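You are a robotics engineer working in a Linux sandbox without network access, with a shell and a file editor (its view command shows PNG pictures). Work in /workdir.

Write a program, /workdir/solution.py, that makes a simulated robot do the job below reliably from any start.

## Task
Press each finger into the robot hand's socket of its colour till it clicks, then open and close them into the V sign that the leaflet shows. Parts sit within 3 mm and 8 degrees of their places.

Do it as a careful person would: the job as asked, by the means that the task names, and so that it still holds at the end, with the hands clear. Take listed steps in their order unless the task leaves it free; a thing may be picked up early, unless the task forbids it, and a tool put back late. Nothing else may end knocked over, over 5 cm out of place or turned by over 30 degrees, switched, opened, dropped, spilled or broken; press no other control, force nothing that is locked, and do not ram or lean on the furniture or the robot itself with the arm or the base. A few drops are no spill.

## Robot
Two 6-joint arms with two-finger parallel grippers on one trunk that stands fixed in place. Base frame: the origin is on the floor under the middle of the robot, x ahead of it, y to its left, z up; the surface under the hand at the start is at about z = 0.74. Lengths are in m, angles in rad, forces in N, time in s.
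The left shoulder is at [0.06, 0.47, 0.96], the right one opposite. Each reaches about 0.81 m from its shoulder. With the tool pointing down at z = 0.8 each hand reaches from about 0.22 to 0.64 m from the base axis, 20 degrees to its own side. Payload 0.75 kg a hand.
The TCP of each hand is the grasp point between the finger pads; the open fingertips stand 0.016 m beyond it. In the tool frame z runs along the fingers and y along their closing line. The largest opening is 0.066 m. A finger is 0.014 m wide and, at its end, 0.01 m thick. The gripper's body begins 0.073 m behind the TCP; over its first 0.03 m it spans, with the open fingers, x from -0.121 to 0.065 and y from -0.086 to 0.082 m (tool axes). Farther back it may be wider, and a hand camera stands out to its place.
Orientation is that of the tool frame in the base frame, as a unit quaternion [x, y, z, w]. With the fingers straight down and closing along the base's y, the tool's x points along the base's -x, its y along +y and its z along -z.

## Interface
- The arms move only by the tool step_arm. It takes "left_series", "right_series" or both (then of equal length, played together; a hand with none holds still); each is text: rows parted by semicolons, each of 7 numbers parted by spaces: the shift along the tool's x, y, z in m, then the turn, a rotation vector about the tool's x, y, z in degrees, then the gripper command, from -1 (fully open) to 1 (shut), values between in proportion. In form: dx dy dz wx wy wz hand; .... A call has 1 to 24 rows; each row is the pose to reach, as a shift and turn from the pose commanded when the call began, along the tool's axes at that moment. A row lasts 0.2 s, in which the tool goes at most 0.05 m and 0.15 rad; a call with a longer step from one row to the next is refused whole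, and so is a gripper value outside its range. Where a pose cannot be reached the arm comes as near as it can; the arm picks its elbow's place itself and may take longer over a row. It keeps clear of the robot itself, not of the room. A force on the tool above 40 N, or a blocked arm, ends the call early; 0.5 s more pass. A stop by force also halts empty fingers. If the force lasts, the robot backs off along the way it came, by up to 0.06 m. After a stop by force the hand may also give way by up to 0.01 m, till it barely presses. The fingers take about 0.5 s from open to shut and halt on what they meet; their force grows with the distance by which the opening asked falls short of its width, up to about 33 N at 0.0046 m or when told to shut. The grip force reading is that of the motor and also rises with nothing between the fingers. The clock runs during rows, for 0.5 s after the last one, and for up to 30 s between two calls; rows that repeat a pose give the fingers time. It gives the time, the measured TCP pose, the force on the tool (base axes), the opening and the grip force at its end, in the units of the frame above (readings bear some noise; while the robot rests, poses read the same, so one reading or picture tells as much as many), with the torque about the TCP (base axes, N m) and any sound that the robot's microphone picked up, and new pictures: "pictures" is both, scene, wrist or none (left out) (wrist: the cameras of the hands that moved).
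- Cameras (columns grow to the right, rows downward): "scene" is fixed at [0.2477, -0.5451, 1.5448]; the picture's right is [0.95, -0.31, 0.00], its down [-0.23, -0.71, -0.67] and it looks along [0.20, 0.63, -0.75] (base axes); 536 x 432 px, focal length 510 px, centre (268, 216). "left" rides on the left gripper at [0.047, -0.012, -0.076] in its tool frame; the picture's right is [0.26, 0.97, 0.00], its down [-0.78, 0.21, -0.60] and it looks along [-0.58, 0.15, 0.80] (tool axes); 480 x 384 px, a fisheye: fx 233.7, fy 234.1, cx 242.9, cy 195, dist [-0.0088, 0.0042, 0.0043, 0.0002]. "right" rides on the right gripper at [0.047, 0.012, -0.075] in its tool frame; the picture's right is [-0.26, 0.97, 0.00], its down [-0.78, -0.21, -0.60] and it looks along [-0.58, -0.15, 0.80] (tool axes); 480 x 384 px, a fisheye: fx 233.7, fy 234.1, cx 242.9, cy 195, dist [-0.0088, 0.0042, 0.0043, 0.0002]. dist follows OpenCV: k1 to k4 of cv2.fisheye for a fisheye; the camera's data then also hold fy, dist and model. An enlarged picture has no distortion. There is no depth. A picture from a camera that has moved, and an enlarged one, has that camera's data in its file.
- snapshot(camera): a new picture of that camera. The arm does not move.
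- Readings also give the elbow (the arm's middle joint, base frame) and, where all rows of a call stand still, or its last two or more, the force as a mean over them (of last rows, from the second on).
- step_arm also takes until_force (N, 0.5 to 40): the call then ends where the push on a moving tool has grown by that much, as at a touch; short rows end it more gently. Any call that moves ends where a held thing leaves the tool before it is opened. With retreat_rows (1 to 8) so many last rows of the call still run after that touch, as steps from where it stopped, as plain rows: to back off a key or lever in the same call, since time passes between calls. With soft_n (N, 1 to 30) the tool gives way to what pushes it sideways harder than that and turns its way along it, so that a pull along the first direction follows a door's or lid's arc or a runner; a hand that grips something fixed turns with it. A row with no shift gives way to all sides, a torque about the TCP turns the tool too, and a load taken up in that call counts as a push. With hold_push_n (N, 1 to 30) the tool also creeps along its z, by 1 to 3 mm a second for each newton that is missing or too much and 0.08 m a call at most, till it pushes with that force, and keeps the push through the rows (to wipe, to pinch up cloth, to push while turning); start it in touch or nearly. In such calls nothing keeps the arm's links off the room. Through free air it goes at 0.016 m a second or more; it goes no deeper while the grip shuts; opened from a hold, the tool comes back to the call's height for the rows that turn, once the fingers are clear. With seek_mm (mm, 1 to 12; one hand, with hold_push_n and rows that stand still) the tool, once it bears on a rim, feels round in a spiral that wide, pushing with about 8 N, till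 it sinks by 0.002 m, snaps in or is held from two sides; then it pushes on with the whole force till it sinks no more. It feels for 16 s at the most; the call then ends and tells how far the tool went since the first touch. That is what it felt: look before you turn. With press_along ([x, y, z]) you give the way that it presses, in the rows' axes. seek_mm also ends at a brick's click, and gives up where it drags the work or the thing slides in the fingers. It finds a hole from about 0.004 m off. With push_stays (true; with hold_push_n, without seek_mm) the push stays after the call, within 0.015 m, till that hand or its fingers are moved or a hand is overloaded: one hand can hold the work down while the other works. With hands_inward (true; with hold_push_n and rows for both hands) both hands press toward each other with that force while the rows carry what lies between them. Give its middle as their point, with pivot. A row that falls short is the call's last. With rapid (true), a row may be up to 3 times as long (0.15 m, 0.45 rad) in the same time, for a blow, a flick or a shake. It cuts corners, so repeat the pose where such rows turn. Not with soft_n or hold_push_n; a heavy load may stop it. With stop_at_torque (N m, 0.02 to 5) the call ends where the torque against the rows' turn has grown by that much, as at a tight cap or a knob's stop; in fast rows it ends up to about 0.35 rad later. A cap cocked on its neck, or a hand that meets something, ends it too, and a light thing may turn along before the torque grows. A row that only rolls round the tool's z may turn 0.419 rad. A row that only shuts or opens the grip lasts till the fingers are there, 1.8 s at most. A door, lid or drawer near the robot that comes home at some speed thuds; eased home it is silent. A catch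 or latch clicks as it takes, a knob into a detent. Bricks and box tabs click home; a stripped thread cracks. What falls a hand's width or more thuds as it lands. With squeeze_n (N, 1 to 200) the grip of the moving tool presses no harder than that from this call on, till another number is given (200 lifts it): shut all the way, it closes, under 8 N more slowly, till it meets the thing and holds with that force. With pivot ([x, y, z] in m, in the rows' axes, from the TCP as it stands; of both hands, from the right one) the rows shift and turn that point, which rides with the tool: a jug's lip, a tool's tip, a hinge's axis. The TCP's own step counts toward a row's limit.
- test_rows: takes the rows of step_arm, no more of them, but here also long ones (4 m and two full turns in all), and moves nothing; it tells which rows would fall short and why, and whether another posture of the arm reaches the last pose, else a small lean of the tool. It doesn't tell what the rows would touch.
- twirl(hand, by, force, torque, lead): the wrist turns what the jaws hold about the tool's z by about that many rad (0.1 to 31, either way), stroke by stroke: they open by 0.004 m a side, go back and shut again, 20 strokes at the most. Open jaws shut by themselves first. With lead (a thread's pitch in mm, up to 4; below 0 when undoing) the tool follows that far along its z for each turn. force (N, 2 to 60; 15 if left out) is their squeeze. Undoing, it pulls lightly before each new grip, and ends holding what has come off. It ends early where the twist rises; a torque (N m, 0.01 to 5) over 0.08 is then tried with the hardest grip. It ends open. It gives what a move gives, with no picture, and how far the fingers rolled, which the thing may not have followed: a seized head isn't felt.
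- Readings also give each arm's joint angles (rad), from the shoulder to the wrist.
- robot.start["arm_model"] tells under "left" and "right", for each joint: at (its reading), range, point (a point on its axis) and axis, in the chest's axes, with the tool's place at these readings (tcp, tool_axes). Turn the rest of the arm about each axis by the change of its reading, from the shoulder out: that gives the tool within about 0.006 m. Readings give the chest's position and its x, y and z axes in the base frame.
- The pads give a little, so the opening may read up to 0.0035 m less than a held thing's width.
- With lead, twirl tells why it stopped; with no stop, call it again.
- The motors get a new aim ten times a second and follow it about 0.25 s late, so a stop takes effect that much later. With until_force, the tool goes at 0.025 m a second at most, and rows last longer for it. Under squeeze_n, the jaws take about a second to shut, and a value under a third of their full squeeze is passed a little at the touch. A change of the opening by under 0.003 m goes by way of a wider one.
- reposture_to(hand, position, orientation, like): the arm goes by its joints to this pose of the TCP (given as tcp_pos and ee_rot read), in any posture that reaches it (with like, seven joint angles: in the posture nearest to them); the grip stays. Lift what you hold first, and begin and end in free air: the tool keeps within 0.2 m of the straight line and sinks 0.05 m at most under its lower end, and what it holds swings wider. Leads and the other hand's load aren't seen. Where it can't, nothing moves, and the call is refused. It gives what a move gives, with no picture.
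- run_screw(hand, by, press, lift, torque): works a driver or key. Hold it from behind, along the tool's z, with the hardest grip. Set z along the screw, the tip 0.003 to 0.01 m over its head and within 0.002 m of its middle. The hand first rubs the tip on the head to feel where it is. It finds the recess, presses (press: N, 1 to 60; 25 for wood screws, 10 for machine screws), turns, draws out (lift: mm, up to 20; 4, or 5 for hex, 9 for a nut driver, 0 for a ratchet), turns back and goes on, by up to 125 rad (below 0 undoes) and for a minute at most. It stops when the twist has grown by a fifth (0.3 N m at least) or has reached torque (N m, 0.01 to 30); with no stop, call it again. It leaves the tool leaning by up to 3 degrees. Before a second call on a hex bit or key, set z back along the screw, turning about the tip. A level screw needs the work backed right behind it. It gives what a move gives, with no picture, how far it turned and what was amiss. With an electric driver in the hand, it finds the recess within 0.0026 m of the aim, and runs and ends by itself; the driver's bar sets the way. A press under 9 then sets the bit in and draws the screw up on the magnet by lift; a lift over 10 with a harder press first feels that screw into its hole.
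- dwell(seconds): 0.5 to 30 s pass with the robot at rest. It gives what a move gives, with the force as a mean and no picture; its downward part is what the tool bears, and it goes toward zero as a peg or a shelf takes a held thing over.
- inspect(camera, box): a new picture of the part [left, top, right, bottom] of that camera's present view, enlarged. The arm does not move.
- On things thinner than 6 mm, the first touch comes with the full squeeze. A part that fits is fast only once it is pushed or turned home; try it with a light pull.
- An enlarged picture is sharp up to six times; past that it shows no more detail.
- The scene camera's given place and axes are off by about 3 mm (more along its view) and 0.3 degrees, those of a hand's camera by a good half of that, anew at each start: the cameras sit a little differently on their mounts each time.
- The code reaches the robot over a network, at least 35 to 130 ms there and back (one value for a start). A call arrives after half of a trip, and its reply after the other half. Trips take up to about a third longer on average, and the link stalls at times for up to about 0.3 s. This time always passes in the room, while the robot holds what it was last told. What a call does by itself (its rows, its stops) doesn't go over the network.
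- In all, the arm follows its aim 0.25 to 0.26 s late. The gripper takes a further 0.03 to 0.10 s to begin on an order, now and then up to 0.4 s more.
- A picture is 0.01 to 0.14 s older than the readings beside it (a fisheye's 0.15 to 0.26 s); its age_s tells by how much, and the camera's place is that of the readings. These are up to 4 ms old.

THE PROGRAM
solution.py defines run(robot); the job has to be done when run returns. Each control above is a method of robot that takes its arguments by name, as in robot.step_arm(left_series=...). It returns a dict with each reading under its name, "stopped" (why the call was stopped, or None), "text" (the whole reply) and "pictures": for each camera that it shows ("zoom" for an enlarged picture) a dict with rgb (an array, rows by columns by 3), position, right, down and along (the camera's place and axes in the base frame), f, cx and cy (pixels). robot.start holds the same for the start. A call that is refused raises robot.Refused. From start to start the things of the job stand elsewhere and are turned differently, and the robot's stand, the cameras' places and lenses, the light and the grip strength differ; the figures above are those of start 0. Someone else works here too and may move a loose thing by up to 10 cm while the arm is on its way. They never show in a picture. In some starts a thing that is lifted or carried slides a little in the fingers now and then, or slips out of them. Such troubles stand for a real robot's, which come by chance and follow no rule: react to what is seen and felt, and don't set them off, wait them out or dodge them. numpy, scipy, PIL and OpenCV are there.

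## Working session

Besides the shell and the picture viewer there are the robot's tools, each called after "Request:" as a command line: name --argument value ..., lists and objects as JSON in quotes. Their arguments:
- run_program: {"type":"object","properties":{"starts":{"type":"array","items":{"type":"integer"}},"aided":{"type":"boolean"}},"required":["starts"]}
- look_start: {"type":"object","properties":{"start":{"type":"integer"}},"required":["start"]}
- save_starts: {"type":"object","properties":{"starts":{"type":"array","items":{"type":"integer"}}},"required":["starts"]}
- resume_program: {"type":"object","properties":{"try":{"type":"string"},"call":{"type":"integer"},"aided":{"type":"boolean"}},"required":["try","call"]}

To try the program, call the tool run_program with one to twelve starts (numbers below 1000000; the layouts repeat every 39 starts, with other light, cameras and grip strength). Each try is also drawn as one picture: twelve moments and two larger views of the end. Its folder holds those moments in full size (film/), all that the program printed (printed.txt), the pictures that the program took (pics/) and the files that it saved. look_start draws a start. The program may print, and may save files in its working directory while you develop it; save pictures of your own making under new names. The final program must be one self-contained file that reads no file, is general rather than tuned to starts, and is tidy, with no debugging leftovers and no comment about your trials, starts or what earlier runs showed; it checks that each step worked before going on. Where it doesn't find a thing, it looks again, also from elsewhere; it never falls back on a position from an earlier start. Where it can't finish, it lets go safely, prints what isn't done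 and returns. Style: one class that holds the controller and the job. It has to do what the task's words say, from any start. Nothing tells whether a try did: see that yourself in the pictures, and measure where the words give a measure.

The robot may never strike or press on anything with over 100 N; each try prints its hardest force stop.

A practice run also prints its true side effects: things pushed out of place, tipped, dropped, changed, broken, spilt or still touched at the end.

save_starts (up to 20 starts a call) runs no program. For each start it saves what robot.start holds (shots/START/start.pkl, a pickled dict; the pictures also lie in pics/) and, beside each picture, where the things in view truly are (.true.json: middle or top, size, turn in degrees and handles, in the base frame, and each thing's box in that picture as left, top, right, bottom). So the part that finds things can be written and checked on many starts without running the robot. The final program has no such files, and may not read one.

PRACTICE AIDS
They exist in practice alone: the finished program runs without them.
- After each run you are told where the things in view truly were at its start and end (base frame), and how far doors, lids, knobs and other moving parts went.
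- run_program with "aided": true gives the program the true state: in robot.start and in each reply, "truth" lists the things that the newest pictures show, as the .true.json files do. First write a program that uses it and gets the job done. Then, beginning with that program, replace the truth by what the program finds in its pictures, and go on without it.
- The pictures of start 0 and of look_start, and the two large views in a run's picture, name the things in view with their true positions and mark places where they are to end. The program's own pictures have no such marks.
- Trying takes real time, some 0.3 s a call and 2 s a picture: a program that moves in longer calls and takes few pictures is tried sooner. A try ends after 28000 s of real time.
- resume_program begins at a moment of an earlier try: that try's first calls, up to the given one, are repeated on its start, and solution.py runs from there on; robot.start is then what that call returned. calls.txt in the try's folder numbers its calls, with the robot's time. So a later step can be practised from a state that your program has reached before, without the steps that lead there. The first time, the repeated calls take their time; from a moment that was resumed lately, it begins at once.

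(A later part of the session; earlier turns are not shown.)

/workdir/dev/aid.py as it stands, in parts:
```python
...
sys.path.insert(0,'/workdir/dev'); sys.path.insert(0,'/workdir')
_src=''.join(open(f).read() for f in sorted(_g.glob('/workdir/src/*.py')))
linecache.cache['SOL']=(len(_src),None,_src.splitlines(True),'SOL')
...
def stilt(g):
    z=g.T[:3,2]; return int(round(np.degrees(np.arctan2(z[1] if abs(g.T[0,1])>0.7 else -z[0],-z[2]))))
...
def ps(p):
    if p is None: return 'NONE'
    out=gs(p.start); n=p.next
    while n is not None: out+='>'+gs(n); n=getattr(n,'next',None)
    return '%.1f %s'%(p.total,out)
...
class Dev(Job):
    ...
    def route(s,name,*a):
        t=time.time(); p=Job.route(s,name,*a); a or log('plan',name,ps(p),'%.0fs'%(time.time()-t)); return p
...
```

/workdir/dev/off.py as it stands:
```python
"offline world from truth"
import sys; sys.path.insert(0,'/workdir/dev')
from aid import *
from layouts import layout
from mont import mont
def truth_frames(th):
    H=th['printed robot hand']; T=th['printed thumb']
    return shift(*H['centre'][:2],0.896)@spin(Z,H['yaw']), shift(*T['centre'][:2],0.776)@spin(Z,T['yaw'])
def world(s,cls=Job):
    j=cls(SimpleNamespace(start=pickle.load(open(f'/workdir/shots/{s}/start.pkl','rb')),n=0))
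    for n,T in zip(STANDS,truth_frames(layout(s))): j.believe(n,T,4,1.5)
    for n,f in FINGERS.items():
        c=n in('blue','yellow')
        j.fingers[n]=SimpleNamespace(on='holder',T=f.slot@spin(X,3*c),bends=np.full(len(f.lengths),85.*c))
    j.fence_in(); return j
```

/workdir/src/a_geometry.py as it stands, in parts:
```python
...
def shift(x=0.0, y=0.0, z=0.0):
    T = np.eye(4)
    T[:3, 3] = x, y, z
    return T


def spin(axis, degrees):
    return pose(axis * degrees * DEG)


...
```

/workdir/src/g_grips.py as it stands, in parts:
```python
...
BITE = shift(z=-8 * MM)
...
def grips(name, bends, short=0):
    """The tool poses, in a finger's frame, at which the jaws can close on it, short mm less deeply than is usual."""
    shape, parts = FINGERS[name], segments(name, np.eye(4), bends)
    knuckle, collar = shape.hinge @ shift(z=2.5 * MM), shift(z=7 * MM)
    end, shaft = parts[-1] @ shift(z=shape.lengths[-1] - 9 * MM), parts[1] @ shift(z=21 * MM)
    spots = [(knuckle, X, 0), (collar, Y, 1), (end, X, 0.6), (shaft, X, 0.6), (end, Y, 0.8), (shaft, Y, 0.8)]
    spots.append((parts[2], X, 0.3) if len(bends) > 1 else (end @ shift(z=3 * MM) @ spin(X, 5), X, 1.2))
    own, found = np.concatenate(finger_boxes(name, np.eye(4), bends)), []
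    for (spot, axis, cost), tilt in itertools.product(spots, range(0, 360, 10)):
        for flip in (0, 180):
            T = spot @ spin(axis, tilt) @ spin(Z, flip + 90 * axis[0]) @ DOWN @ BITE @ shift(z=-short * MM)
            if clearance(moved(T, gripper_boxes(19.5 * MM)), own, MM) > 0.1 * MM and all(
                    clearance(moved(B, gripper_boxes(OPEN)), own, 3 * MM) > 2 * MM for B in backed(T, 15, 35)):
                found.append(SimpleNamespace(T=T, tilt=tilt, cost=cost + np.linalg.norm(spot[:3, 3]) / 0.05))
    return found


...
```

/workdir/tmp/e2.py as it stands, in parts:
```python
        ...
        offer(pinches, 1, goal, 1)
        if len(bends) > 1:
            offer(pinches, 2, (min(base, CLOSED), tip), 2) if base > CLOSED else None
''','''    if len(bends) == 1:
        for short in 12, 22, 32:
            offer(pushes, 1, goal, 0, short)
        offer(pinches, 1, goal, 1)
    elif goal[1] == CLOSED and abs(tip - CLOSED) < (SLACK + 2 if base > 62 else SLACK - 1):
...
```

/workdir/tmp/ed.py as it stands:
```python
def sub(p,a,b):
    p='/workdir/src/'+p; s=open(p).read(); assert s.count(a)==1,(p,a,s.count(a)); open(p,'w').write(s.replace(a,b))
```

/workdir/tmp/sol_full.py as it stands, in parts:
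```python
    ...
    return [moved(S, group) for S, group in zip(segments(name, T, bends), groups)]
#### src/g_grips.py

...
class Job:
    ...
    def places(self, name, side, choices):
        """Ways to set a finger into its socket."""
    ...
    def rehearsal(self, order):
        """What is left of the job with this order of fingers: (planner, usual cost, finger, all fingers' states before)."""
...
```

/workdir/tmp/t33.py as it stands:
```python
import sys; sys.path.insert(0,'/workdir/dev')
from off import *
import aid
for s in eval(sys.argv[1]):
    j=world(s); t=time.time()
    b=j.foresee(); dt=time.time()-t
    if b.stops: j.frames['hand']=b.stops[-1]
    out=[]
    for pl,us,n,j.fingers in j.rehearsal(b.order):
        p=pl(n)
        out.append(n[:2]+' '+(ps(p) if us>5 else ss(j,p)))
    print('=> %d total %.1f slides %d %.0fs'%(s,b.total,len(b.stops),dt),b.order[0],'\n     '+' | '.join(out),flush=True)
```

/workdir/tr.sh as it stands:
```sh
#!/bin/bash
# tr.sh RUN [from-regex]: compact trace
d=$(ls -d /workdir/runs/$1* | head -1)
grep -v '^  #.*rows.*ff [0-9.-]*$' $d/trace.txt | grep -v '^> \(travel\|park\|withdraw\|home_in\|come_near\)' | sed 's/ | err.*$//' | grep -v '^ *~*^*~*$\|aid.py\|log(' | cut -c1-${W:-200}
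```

```bash
cd /workdir && sed -i "s#_g.glob('/workdir/src/\*.py')#_g.glob(os.environ.get('SRC','/workdir/src')+'/*.py')#" dev/aid.py && export OMP_NUM_THREADS=1 OPENBLAS_NUM_THREADS=1; (SRC=/workdir/tmp/src_2345 timeout 400 python tmp/t33.py "[2,4,10,16]" > tmp/o1.txt 2>&1 &) ; timeout 500 python tmp/t33.py "[17]"; sleep 5; cat tmp/o1.txt
```

```text
   better 7.7 cost 4.1 slides 1 [0.4  0.15] -60 blue red gr 0.5 ye 0.9 re 1.7 or 0.5
   better 7.2 cost 4.2 slides 1 [0.4  0.09] -90 blue red ye 1.6 gr 1.2 or 0.2
   better 6.2 cost 4.2 slides 1 [0.4  0.09] -60 blue red re 1.8
   better 4.4 cost 4.2 slides 1 [0.4  0.09] -60 blue orange re 1.8
=> 17 total 4.4 slides 1 320s blue 
     bl 2.9 R(-34,20)x60 | ye 5.1 R(-44,21)x20 | gr 5.9 R(0,90)x70 | or 5.8 R(0,68)y40 | re 3.3 R(0,56)x31 | ye 1.4 L t10@-134 pinchx1 45,85 | ye 0.8 L t23@106 pinchx2 50,8 | ye 2.0 L t45@-120s push2 0,0 | gr 1.5 L t10@-160s push2 70,0 | gr 2.1 R t84@-22 pinchy2 30,87 | gr 1.6 L t20@-180w push1 86,87 | or 3.2 R t60@-19w push1 86
   better 2.0 cost 0.0 slides 0 [0.44 0.13] 101 blue red ye 0.7 ye 1.0 gr 0.2
=> 2 total 2.0 slides 0 40s blue 
     bl 5.3 R(-34,20)x10>L(0,20)x-80 | ye 6.1 R(-44,21)x10>L(0,20)x-70 | gr 6.1 R(0,90)y-37>L(0,38)y53 | re 5.4 R(0,38)y-48>L(0,89)y32 | or 6.2 R(0,68)y-50>L(0,20)y60 | ye 3.7 L t6@-58 pinchx1 55,85 | ye 4.0 L t61@2 pinchy2 50,8 | ye 1.9 L t45@-19w push2 0,0 | gr 2.2 L t32@120w push2 70,0 | gr 2.2 L t84@-22 pinchy2 30,87 | gr 3.2 L t45@119w push1 86,87 | or 3.2 L t45@-40w push1 86
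   better 3.4 cost 0.0 slides 0 [ 0.31 -0.01] 90 blue red or 2.2 ye 1.1
=> 4 total 3.4 slides 0 34s blue 
     bl 2.7 R(0,20)x10 | ye 3.1 R(-44,21)x0 | gr 3.4 R(0,90)y-7 | re 4.0 R(0,38)y-8 | or 8.7 R(0,71)y-15>L(0,39)y80 | ye 2.8 R t23@-138 pinchx1 45,85 | ye 4.1 L t61@2 pinchy2 50,8 | ye 1.9 L t45@-19w push2 0,0 | gr 1.7 R t10@159s push2 70,0 | gr 2.2 L t84@-22 pinchy2 30,87 | gr 1.8 R t32@-160w push1 86,87 | or 3.2 L t45@-40w push1 86
   better 5.6 cost 0.0 slides 0 [0.37 0.05] 97 blue red ye 0.8 ye 3.1 gr 1.5
=> 10 total 5.6 slides 0 42s blue 
     bl 2.0 R(0,20)x-10 | ye 5.4 R(-44,21)x0>L(0,20)x-70 | gr 3.3 R(0,90)y-37 | re 4.8 R(0,89)y-38 | or 6.6 R(0,68)y-40>L(0,20)y60 | ye 3.8 L t6@-58 pinchx1 55,85 | ye 6.1 L t20@79 pinchx2 40,60 | ye 1.9 L t45@-19w push2 0,0 | gr 2.1 R t20@140w push2 70,0 | gr 4.5 L t6@58 pinchx2 30,45 | gr 2.0 R t32@180w push1 86,87 | or 3.1 L t45@-40w push1 86
   better 7.2 cost 0.0 slides 0 [0.47 0.18] 103 blue red or 1.5 ye 0.8 ye 3.5 gr 1.1 or 0.2
   better 6.9 cost 3.8 slides 1 [0.4  0.21] 180 blue red or 0.9 ye 2.3
   better 6.3 cost 4.3 slides 1 [0.4  0.15] 180 blue red ye 1.7 or 0.3
```

```bash
cd /workdir && cat > tmp/e42.py <<'EOF'
import sys; sys.path.insert(0,'/workdir/tmp')
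from ed import sub
sub('g_grips.py','''    spots.append((parts[2], X, 0.3) if len(bends) > 1 else (end @ shift(z=3 * MM) @ spin(X, 5), X, 1.2))
''','''    spots += [(parts[2], X, 0.3)] if len(bends) > 1 else [
        (end @ shift(z=3 * MM) @ spin(X, 5), X, 1.2), (knuckle @ shift(y=3 * MM), X, 0.4), (end @ shift(y=3 * MM), X, 1.2)]
''')
EOF
python tmp/e42.py; cat > tmp/t34.py <<'EOF'
import sys; sys.path.insert(0,'/workdir/dev')
from off import *
import aid
def gs(o):
    p=(o.grip.T@inv(BITE))[:3,3]/MM
    return o.side[0].upper()+'(%d,%d,%d)%s%d'%(p[0],p[1],p[2],'x' if abs(o.grip.T[0,1])>0.7 else 'y',stilt(o.grip))
aid.gs=gs
for s in eval(sys.argv[1]):
    j=world(s); t=time.time()
    for pl,us,n,j.fingers in j.rehearsal(ORDERS[0])[:5]:
        if n=='orange':
            p=j.route(n)
            print(s,ps(p),'%.0fs'%(time.time()-t),'| places',*['%s %.1f'%(gs(o),o.total) for side in SIDES for o in j.places(n,side,grips(n,(0.,)))[:3]],flush=True)
EOF
export OMP_NUM_THREADS=1 OPENBLAS_NUM_THREADS=1; (SRC=/workdir/tmp/src_2345 timeout 400 python tmp/t34.py "[2,4,10,16,1,3,7,9,12,20,21,22]" > tmp/o1.txt 2>&1 &) ; timeout 500 python tmp/t34.py "[2,4,10,16,1,3,7,9,12,20,21,22]"; sleep 5; cat tmp/o1.txt
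```

```text
2 5.7 R(0,0,68)y-50>L(3,0,20)y60 4s | places L(3,0,20)y60 2.1 L(3,0,20)y40 2.3 L(3,0,68)y30 2.5
4 10.7 R(0,0,68)y10>L(0,0,20)y-150>R(0,0,68)y-60>L(3,0,20)y60 13s | places L(3,0,20)y60 2.3 L(3,0,68)y30 2.6 L(3,0,20)y40 2.6
10 6.1 R(0,0,68)y-50>L(3,0,20)y60 5s | places L(3,0,20)y60 2.3 L(3,0,20)y40 2.5 L(3,0,68)y30 2.6
16 8.3 L(0,0,68)y-30>R(0,0,20)y-120>L(2,0,68)y40 9s | places L(3,0,20)y60 2.0 L(3,0,20)y40 2.1 L(2,0,68)y40 2.4
1 5.0 R(0,0,68)x70 1s | places L(0,0,68)x50 3.8 L(0,0,68)x60 4.2 L(0,0,68)x50 4.2 R(0,0,68)x40 3.3 R(0,0,68)x50 3.3 R(0,0,68)x70 3.4
3 4.6 R(0,0,68)x40 2s | places L(0,0,68)x20 5.7 L(0,0,68)x30 6.5 L(0,0,68)x30 6.6 R(0,0,68)x40 3.3 R(0,0,68)x40 3.8 R(0,0,68)x30 4.2
7 4.3 R(3,0,68)y30 2s | places L(3,0,68)y30 2.6 L(3,0,20)y60 2.6 L(2,0,68)y40 2.6 R(3,0,20)y60 2.3 R(3,0,68)y30 2.6 R(2,0,68)y40 2.7
9 7.3 R(0,0,68)x70 2s | places L(0,0,68)x50 2.8 L(0,0,68)x40 2.8 L(0,0,68)x40 3.0 R(0,0,68)x70 5.1 R(0,0,68)x60 5.1 R(0,0,68)x60 5.7
12 4.9 L(0,0,68)x40 2s | places L(3,0,20)y70 2.0 L(3,0,20)y60 2.0 L(3,0,20)y40 2.1
20 6.5 R(0,0,68)x40 2s | places R(0,0,68)x40 3.2 R(0,0,68)x40 3.3 R(0,0,68)x70 3.6
21 4.6 R(3,0,68)y30 2s | places L(0,0,68)x50 2.6 L(0,0,68)x40 2.7 L(0,0,68)x40 2.9 R(3,0,20)y70 2.5 R(3,0,20)y70 2.5 R(3,0,20)y40 2.7
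22 4.7 R(0,0,68)x30 2s | places R(0,0,68)x30 3.4 R(0,0,68)x40 3.9 R(0,0,68)x70 4.5
2 6.2 R(0,0,68)y-50>L(0,0,20)y60 4s | places L(0,0,20)y40 2.4 L(0,0,20)y60 2.4 L(0,0,39)y40 2.8
4 8.7 R(0,0,71)y-15>L(0,0,39)y80 4s | places L(0,0,20)y60 2.6 L(0,0,20)y40 2.7 L(0,0,39)y60 3.0
10 6.6 R(0,0,68)y-40>L(0,0,20)y60 3s | places L(0,0,20)y60 2.6 L(0,0,20)y40 2.7 L(0,0,39)y60 3.0
16 8.0 R(0,0,71)y-15>L(0,0,39)y80 3s | places L(0,0,20)y40 2.3 L(0,0,20)y60 2.3 L(0,0,39)y40 2.7
1 5.1 R(0,0,68)x70 1s | places L(0,0,68)x50 4.0 L(0,0,68)x50 4.0 L(0,0,68)x60 4.1 R(0,0,68)x40 3.3 R(0,0,68)x40 3.3 R(0,0,68)x70 3.4
3 4.6 R(0,0,68)x40 1s | places L(0,0,68)x20 5.9 L(0,0,68)x30 6.1 L(0,0,68)x30 6.9 R(0,0,68)x40 3.3 R(0,0,68)x40 3.7 R(0,0,68)x70 4.3
7 4.5 R(0,0,39)y50 2s | places L(0,0,39)y40 2.8 L(0,0,20)y60 2.8 L(0,0,39)y50 3.1 R(0,0,20)y60 2.7 R(0,0,39)y70 3.0 R(0,0,39)y40 3.1
9 7.5 R(0,0,68)x70 2s | places L(0,0,68)x40 2.8 L(0,0,68)x40 3.0 L(0,0,68)x50 3.0 R(0,0,68)x60 4.9 R(0,0,68)x70 5.1 R(0,0,68)x60 6.0
12 4.9 L(0,0,68)x40 2s | places L(0,0,20)y70 2.0 L(0,0,20)y40 2.2 L(0,0,20)y60 2.2
20 6.5 R(0,0,68)x40 2s | places R(0,0,68)x40 3.2 R(0,0,68)x40 3.3 R(0,0,68)x70 3.5
21 6.0 R(0,0,68)y40 3s | places L(0,0,68)x50 2.7 L(0,0,68)x40 2.7 L(0,0,68)x40 2.8 R(0,0,20)y70 2.5 R(0,0,20)y80 2.6 R(0,0,20)y70 2.6
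22 4.7 R(0,0,68)x30 2s | places R(0,0,68)x30 3.4 R(0,0,68)x40 3.8 R(0,0,68)x70 4.5
```

```bash
cd /workdir && cat > tmp/e43.py <<'EOF'
import sys; sys.path.insert(0,'/workdir/tmp')
from ed import sub
sub('g_grips.py','''    spots += [(parts[2], X, 0.3)] if len(bends) > 1 else [
        (end @ shift(z=3 * MM) @ spin(X, 5), X, 1.2), (knuckle @ shift(y=3 * MM), X, 0.4), (end @ shift(y=3 * MM), X, 1.2)]
''','''    if len(bends) > 1:
        spots.append((parts[2], X, 0.3))
    else:
        spots += [(spot @ shift(y=3 * MM), X, cost + 0.5) for spot, axis, cost in spots if axis is X]
        spots.append((end @ shift(z=3 * MM) @ spin(X, 5), X, 1.2))
''')
EOF
python tmp/e43.py; export OMP_NUM_THREADS=1 OPENBLAS_NUM_THREADS=1;  timeout 500 python tmp/t34.py "[2,4,10,16,7,21]"
```

```text
2 5.7 R(0,0,68)y-50>L(3,0,20)y60 4s | places L(3,0,20)y60 2.2 L(3,0,20)y40 2.3 L(3,0,68)y30 2.4
4 8.3 R(0,0,68)y-20>L(3,0,39)y70 7s | places L(3,0,20)y60 2.3 L(3,0,68)y30 2.5 L(3,0,20)y40 2.7
10 6.1 R(0,0,68)y-50>L(3,0,20)y60 5s | places L(3,0,20)y60 2.3 L(3,0,68)y30 2.5 L(3,0,20)y40 2.6
16 7.7 R(0,0,68)y-20>L(3,0,39)y70 4s | places L(3,0,20)y60 2.1 L(3,0,20)y40 2.2 L(2,0,68)y40 2.4
7 4.2 R(3,0,68)y30 3s | places L(3,0,68)y30 2.5 L(2,0,68)y40 2.6 L(3,0,20)y60 2.6 R(3,0,20)y60 2.4 R(3,0,68)y30 2.5 R(2,0,68)y40 2.6
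21 4.5 R(3,0,68)y30 3s | places L(0,0,68)x50 2.6 L(0,0,68)x40 2.7 L(0,0,68)x40 2.9 R(3,0,20)y70 2.5 R(3,0,20)y70 2.5 R(3,0,20)y40 2.7
```

```bash
cd /workdir && ls runs | tail -20; W=170 ./tr.sh 032_start112 | tail -62; grep -n "pickle.dump(dict" dev/aid.py | cut -c200-
```

```text
027_start63
028_start38
029_start1
029_start20
029_start21
029_start9
030_start39
030_start54
030_start56
030_start57
030_start69
030_start77
031_start39
032_start108
032_start112
032_start78
032_start85
032_start95
032_start97
033_start78
  ov366 L hand+orange  share 0.72 n 1748 ora 0.87 x 0.3 -0.2 0.1 -0.5 0.0 0.2 -0.2
       orange hand bends [0.] true [None, 0.0]
       home 1.3 of 1.0
  ov367 L hand+orange  share 0.62 n 2177 ora 0.77 x -0.3 0.0 0.2 -0.2 -0.5 -0.3 -3.7
  ov368 L hand+orange S share 0.63 n 2189 ora 0.78 x -0.3 0.0 0.1 -0.2 -0.5 -0.3 -3.7
       orange hand bends [7.3] true [None, 7.1]
      reach 9.0 done 3.0 of 65.3
  ov369 L hand+orange  share 0.66 n 2587 ora 0.56 x 0.4 -0.3 0.1 0.6 0.1 -1.7 0.8
  ov370 L hand+orange S share 0.66 n 2596 ora 0.54 x 0.4 -0.3 0.1 0.6 0.1 -1.7 0.8
       orange hand bends [19.] true [None, 19.3]
      reach 9.0 done 2.4 of 55.6
  ov371 L hand+orange  share 0.68 n 2918 ora 0.59 x -0.2 0.0 0.0 -0.4 -0.0 0.1 2.4
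  ov372 L hand+orange S share 0.68 n 2913 ora 0.59 x -0.2 0.1 0.1 -0.4 -0.0 0.1 2.5
       orange hand bends [32.3] true [None, 32.8]
      reach 9.0 done 0.4 of 44.6
  ov373 L hand+orange  share 0.64 n 2778 ora 0.56 x 0.1 -0.1 0.1 0.2 -0.2 -0.0 1.7
  ov374 L hand+orange S share 0.64 n 2778 ora 0.56 x 0.1 -0.1 0.1 0.2 -0.2 -0.0 1.7
       orange hand bends [45.] true [None, 45.7]
      reach 9.0 done -1.1 of 34.2
  ov375 L hand+orange  share 0.60 n 2430 ora 0.49 x 0.1 0.1 -0.1 0.1 0.2 -0.2 -1.3
  ov376 L hand+orange S share 0.60 n 2430 ora 0.49 x 0.1 0.1 -0.1 0.1 0.2 -0.2 -1.3
       orange hand bends [54.6] true [None, 55.6]
      reach 9.0 done 0.0 of 26.3
  ov377 L hand+orange  share 0.60 n 2442 ora 0.50 x -0.0 0.2 -0.1 0.2 -0.1 -0.2 -3.3
  ov378 L hand+orange S share 0.60 n 2442 ora 0.50 x -0.0 0.2 -0.1 0.2 -0.1 -0.2 -3.3
       orange hand bends [62.2] true [None, 63.1]
      reach 9.0 done 2.8 of 20.0
  ov379 L hand+orange  share 0.61 n 2082 ora 0.44 x -0.1 -0.3 0.1 -0.5 -0.1 -0.1 0.5
  ov380 L hand+orange S share 0.63 n 2133 ora 0.50 x -0.0 -0.3 0.1 -0.5 -0.1 -0.1 11.7
       orange hand bends [73.6] true [None, 85.7]
      reach 9.0 done 2.4 of 10.6
  ov381 L hand+orange  share 0.63 n 2028 ora 0.44 x -0.1 0.0 -0.1 0.1 -0.1 -0.2 -2.9
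  ov382 L hand+orange S share 0.66 n 2100 ora 0.53 x -0.1 0.0 -0.1 0.1 -0.1 -0.2 8.0
       orange hand bends [77.6] true [None, 89.6]
      reach 5.7 done 4.8 of 7.4
  ov383 L hand+orange  share 0.64 n 2005 ora 0.48 x 0.0 -0.0 -0.1 0.2 0.0 0.1 -0.8
  ov384 L hand+orange S share 0.66 n 2065 ora 0.56 x 0.0 -0.0 -0.1 0.2 0.0 0.1 9.8
       orange hand bends [80.3] true [None, 91.7]
      reach 2.9 done 5.4 of 5.1
  ov385 L hand+orange  share 0.66 n 2045 ora 0.50 x 0.0 0.0 0.0 0.2 -0.0 -0.4 -0.3
  ov386 L hand+orange S share 0.68 n 2128 ora 0.55 x 0.0 0.0 0.0 0.2 -0.0 -0.4 10.1
       orange hand bends [82.5] true [None, 93.7]
      reach 2.1 done 5.7 of 3.3
  ov387 L hand+orange  share 0.66 n 2051 ora 0.49 x -0.0 0.0 0.1 -0.2 -0.2 0.2 -0.3
  ov388 L hand+orange S share 0.68 n 2124 ora 0.56 x 0.0 0.1 0.1 -0.2 -0.2 0.2 9.9
       orange hand bends [84.1] true [None, 95.0]
      reach 1.6 done 5.9 of 2.0
  ov389 L hand+orange  share 0.58 n 2078 ora 0.43 x -0.1 0.0 -0.2 0.1 0.0 0.0 -1.6
  ov390 L hand+orange S share 0.58 n 2117 ora 0.49 x 0.0 0.3 0.0 0.1 -0.1 0.4 10.1
       orange hand bends [82.6] true [None, 95.0]
> review [call 828]
> watch left [call 830]
  ov391 L left+hand S share 0.60 n 1346 x -0.2 -0.1 -0.1 0.7 -0.5 -0.4
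  ov392 L left+hand S share 0.60 n 1346 x -0.2 -0.1 -0.1 0.7 -0.5 -0.4
> watch right [call 835]
  ov393 R right+hand S share 0.70 n 1366 x -0.3 -0.3 -0.2 -0.2 -0.8 -3.3
  ov394 LR hand+right+blue+red+orange+green+yellow  share 0.72 n 2922 blu 0.75 red 0.81 ora 0.55 gre 0.64 yel 0.79 x -0.1 -0.0 0.1 0.0 -0.2 -0.3 0.1 0.1 0.1 0.4 0.5 1.2 0
       blue hand bends [88.4 86.4] true [88.5, 85.0]
       red hand bends [0.1 0. ] true [0.0, 0.0]
       orange hand bends [86.5] true [None, 95.0]
       green hand bends [86.2 86. ] true [86.1, 87.6]
       yellow hand bends [0.  0.5] true [0.0, 0.7]
1]} for p in pictures],focus=focus,loose=loose,search=search,frames=s.frames,fingers=s.fingers,now={k:v for k,v in s.now.items() if k not in('pictures','truth')},truth=s.robot.truth,opening=s.opening,belief=s.belief,mounts=s.mounts,arms=s.arms),open('lk%03d.pkl'%s.nov,'wb'))
```

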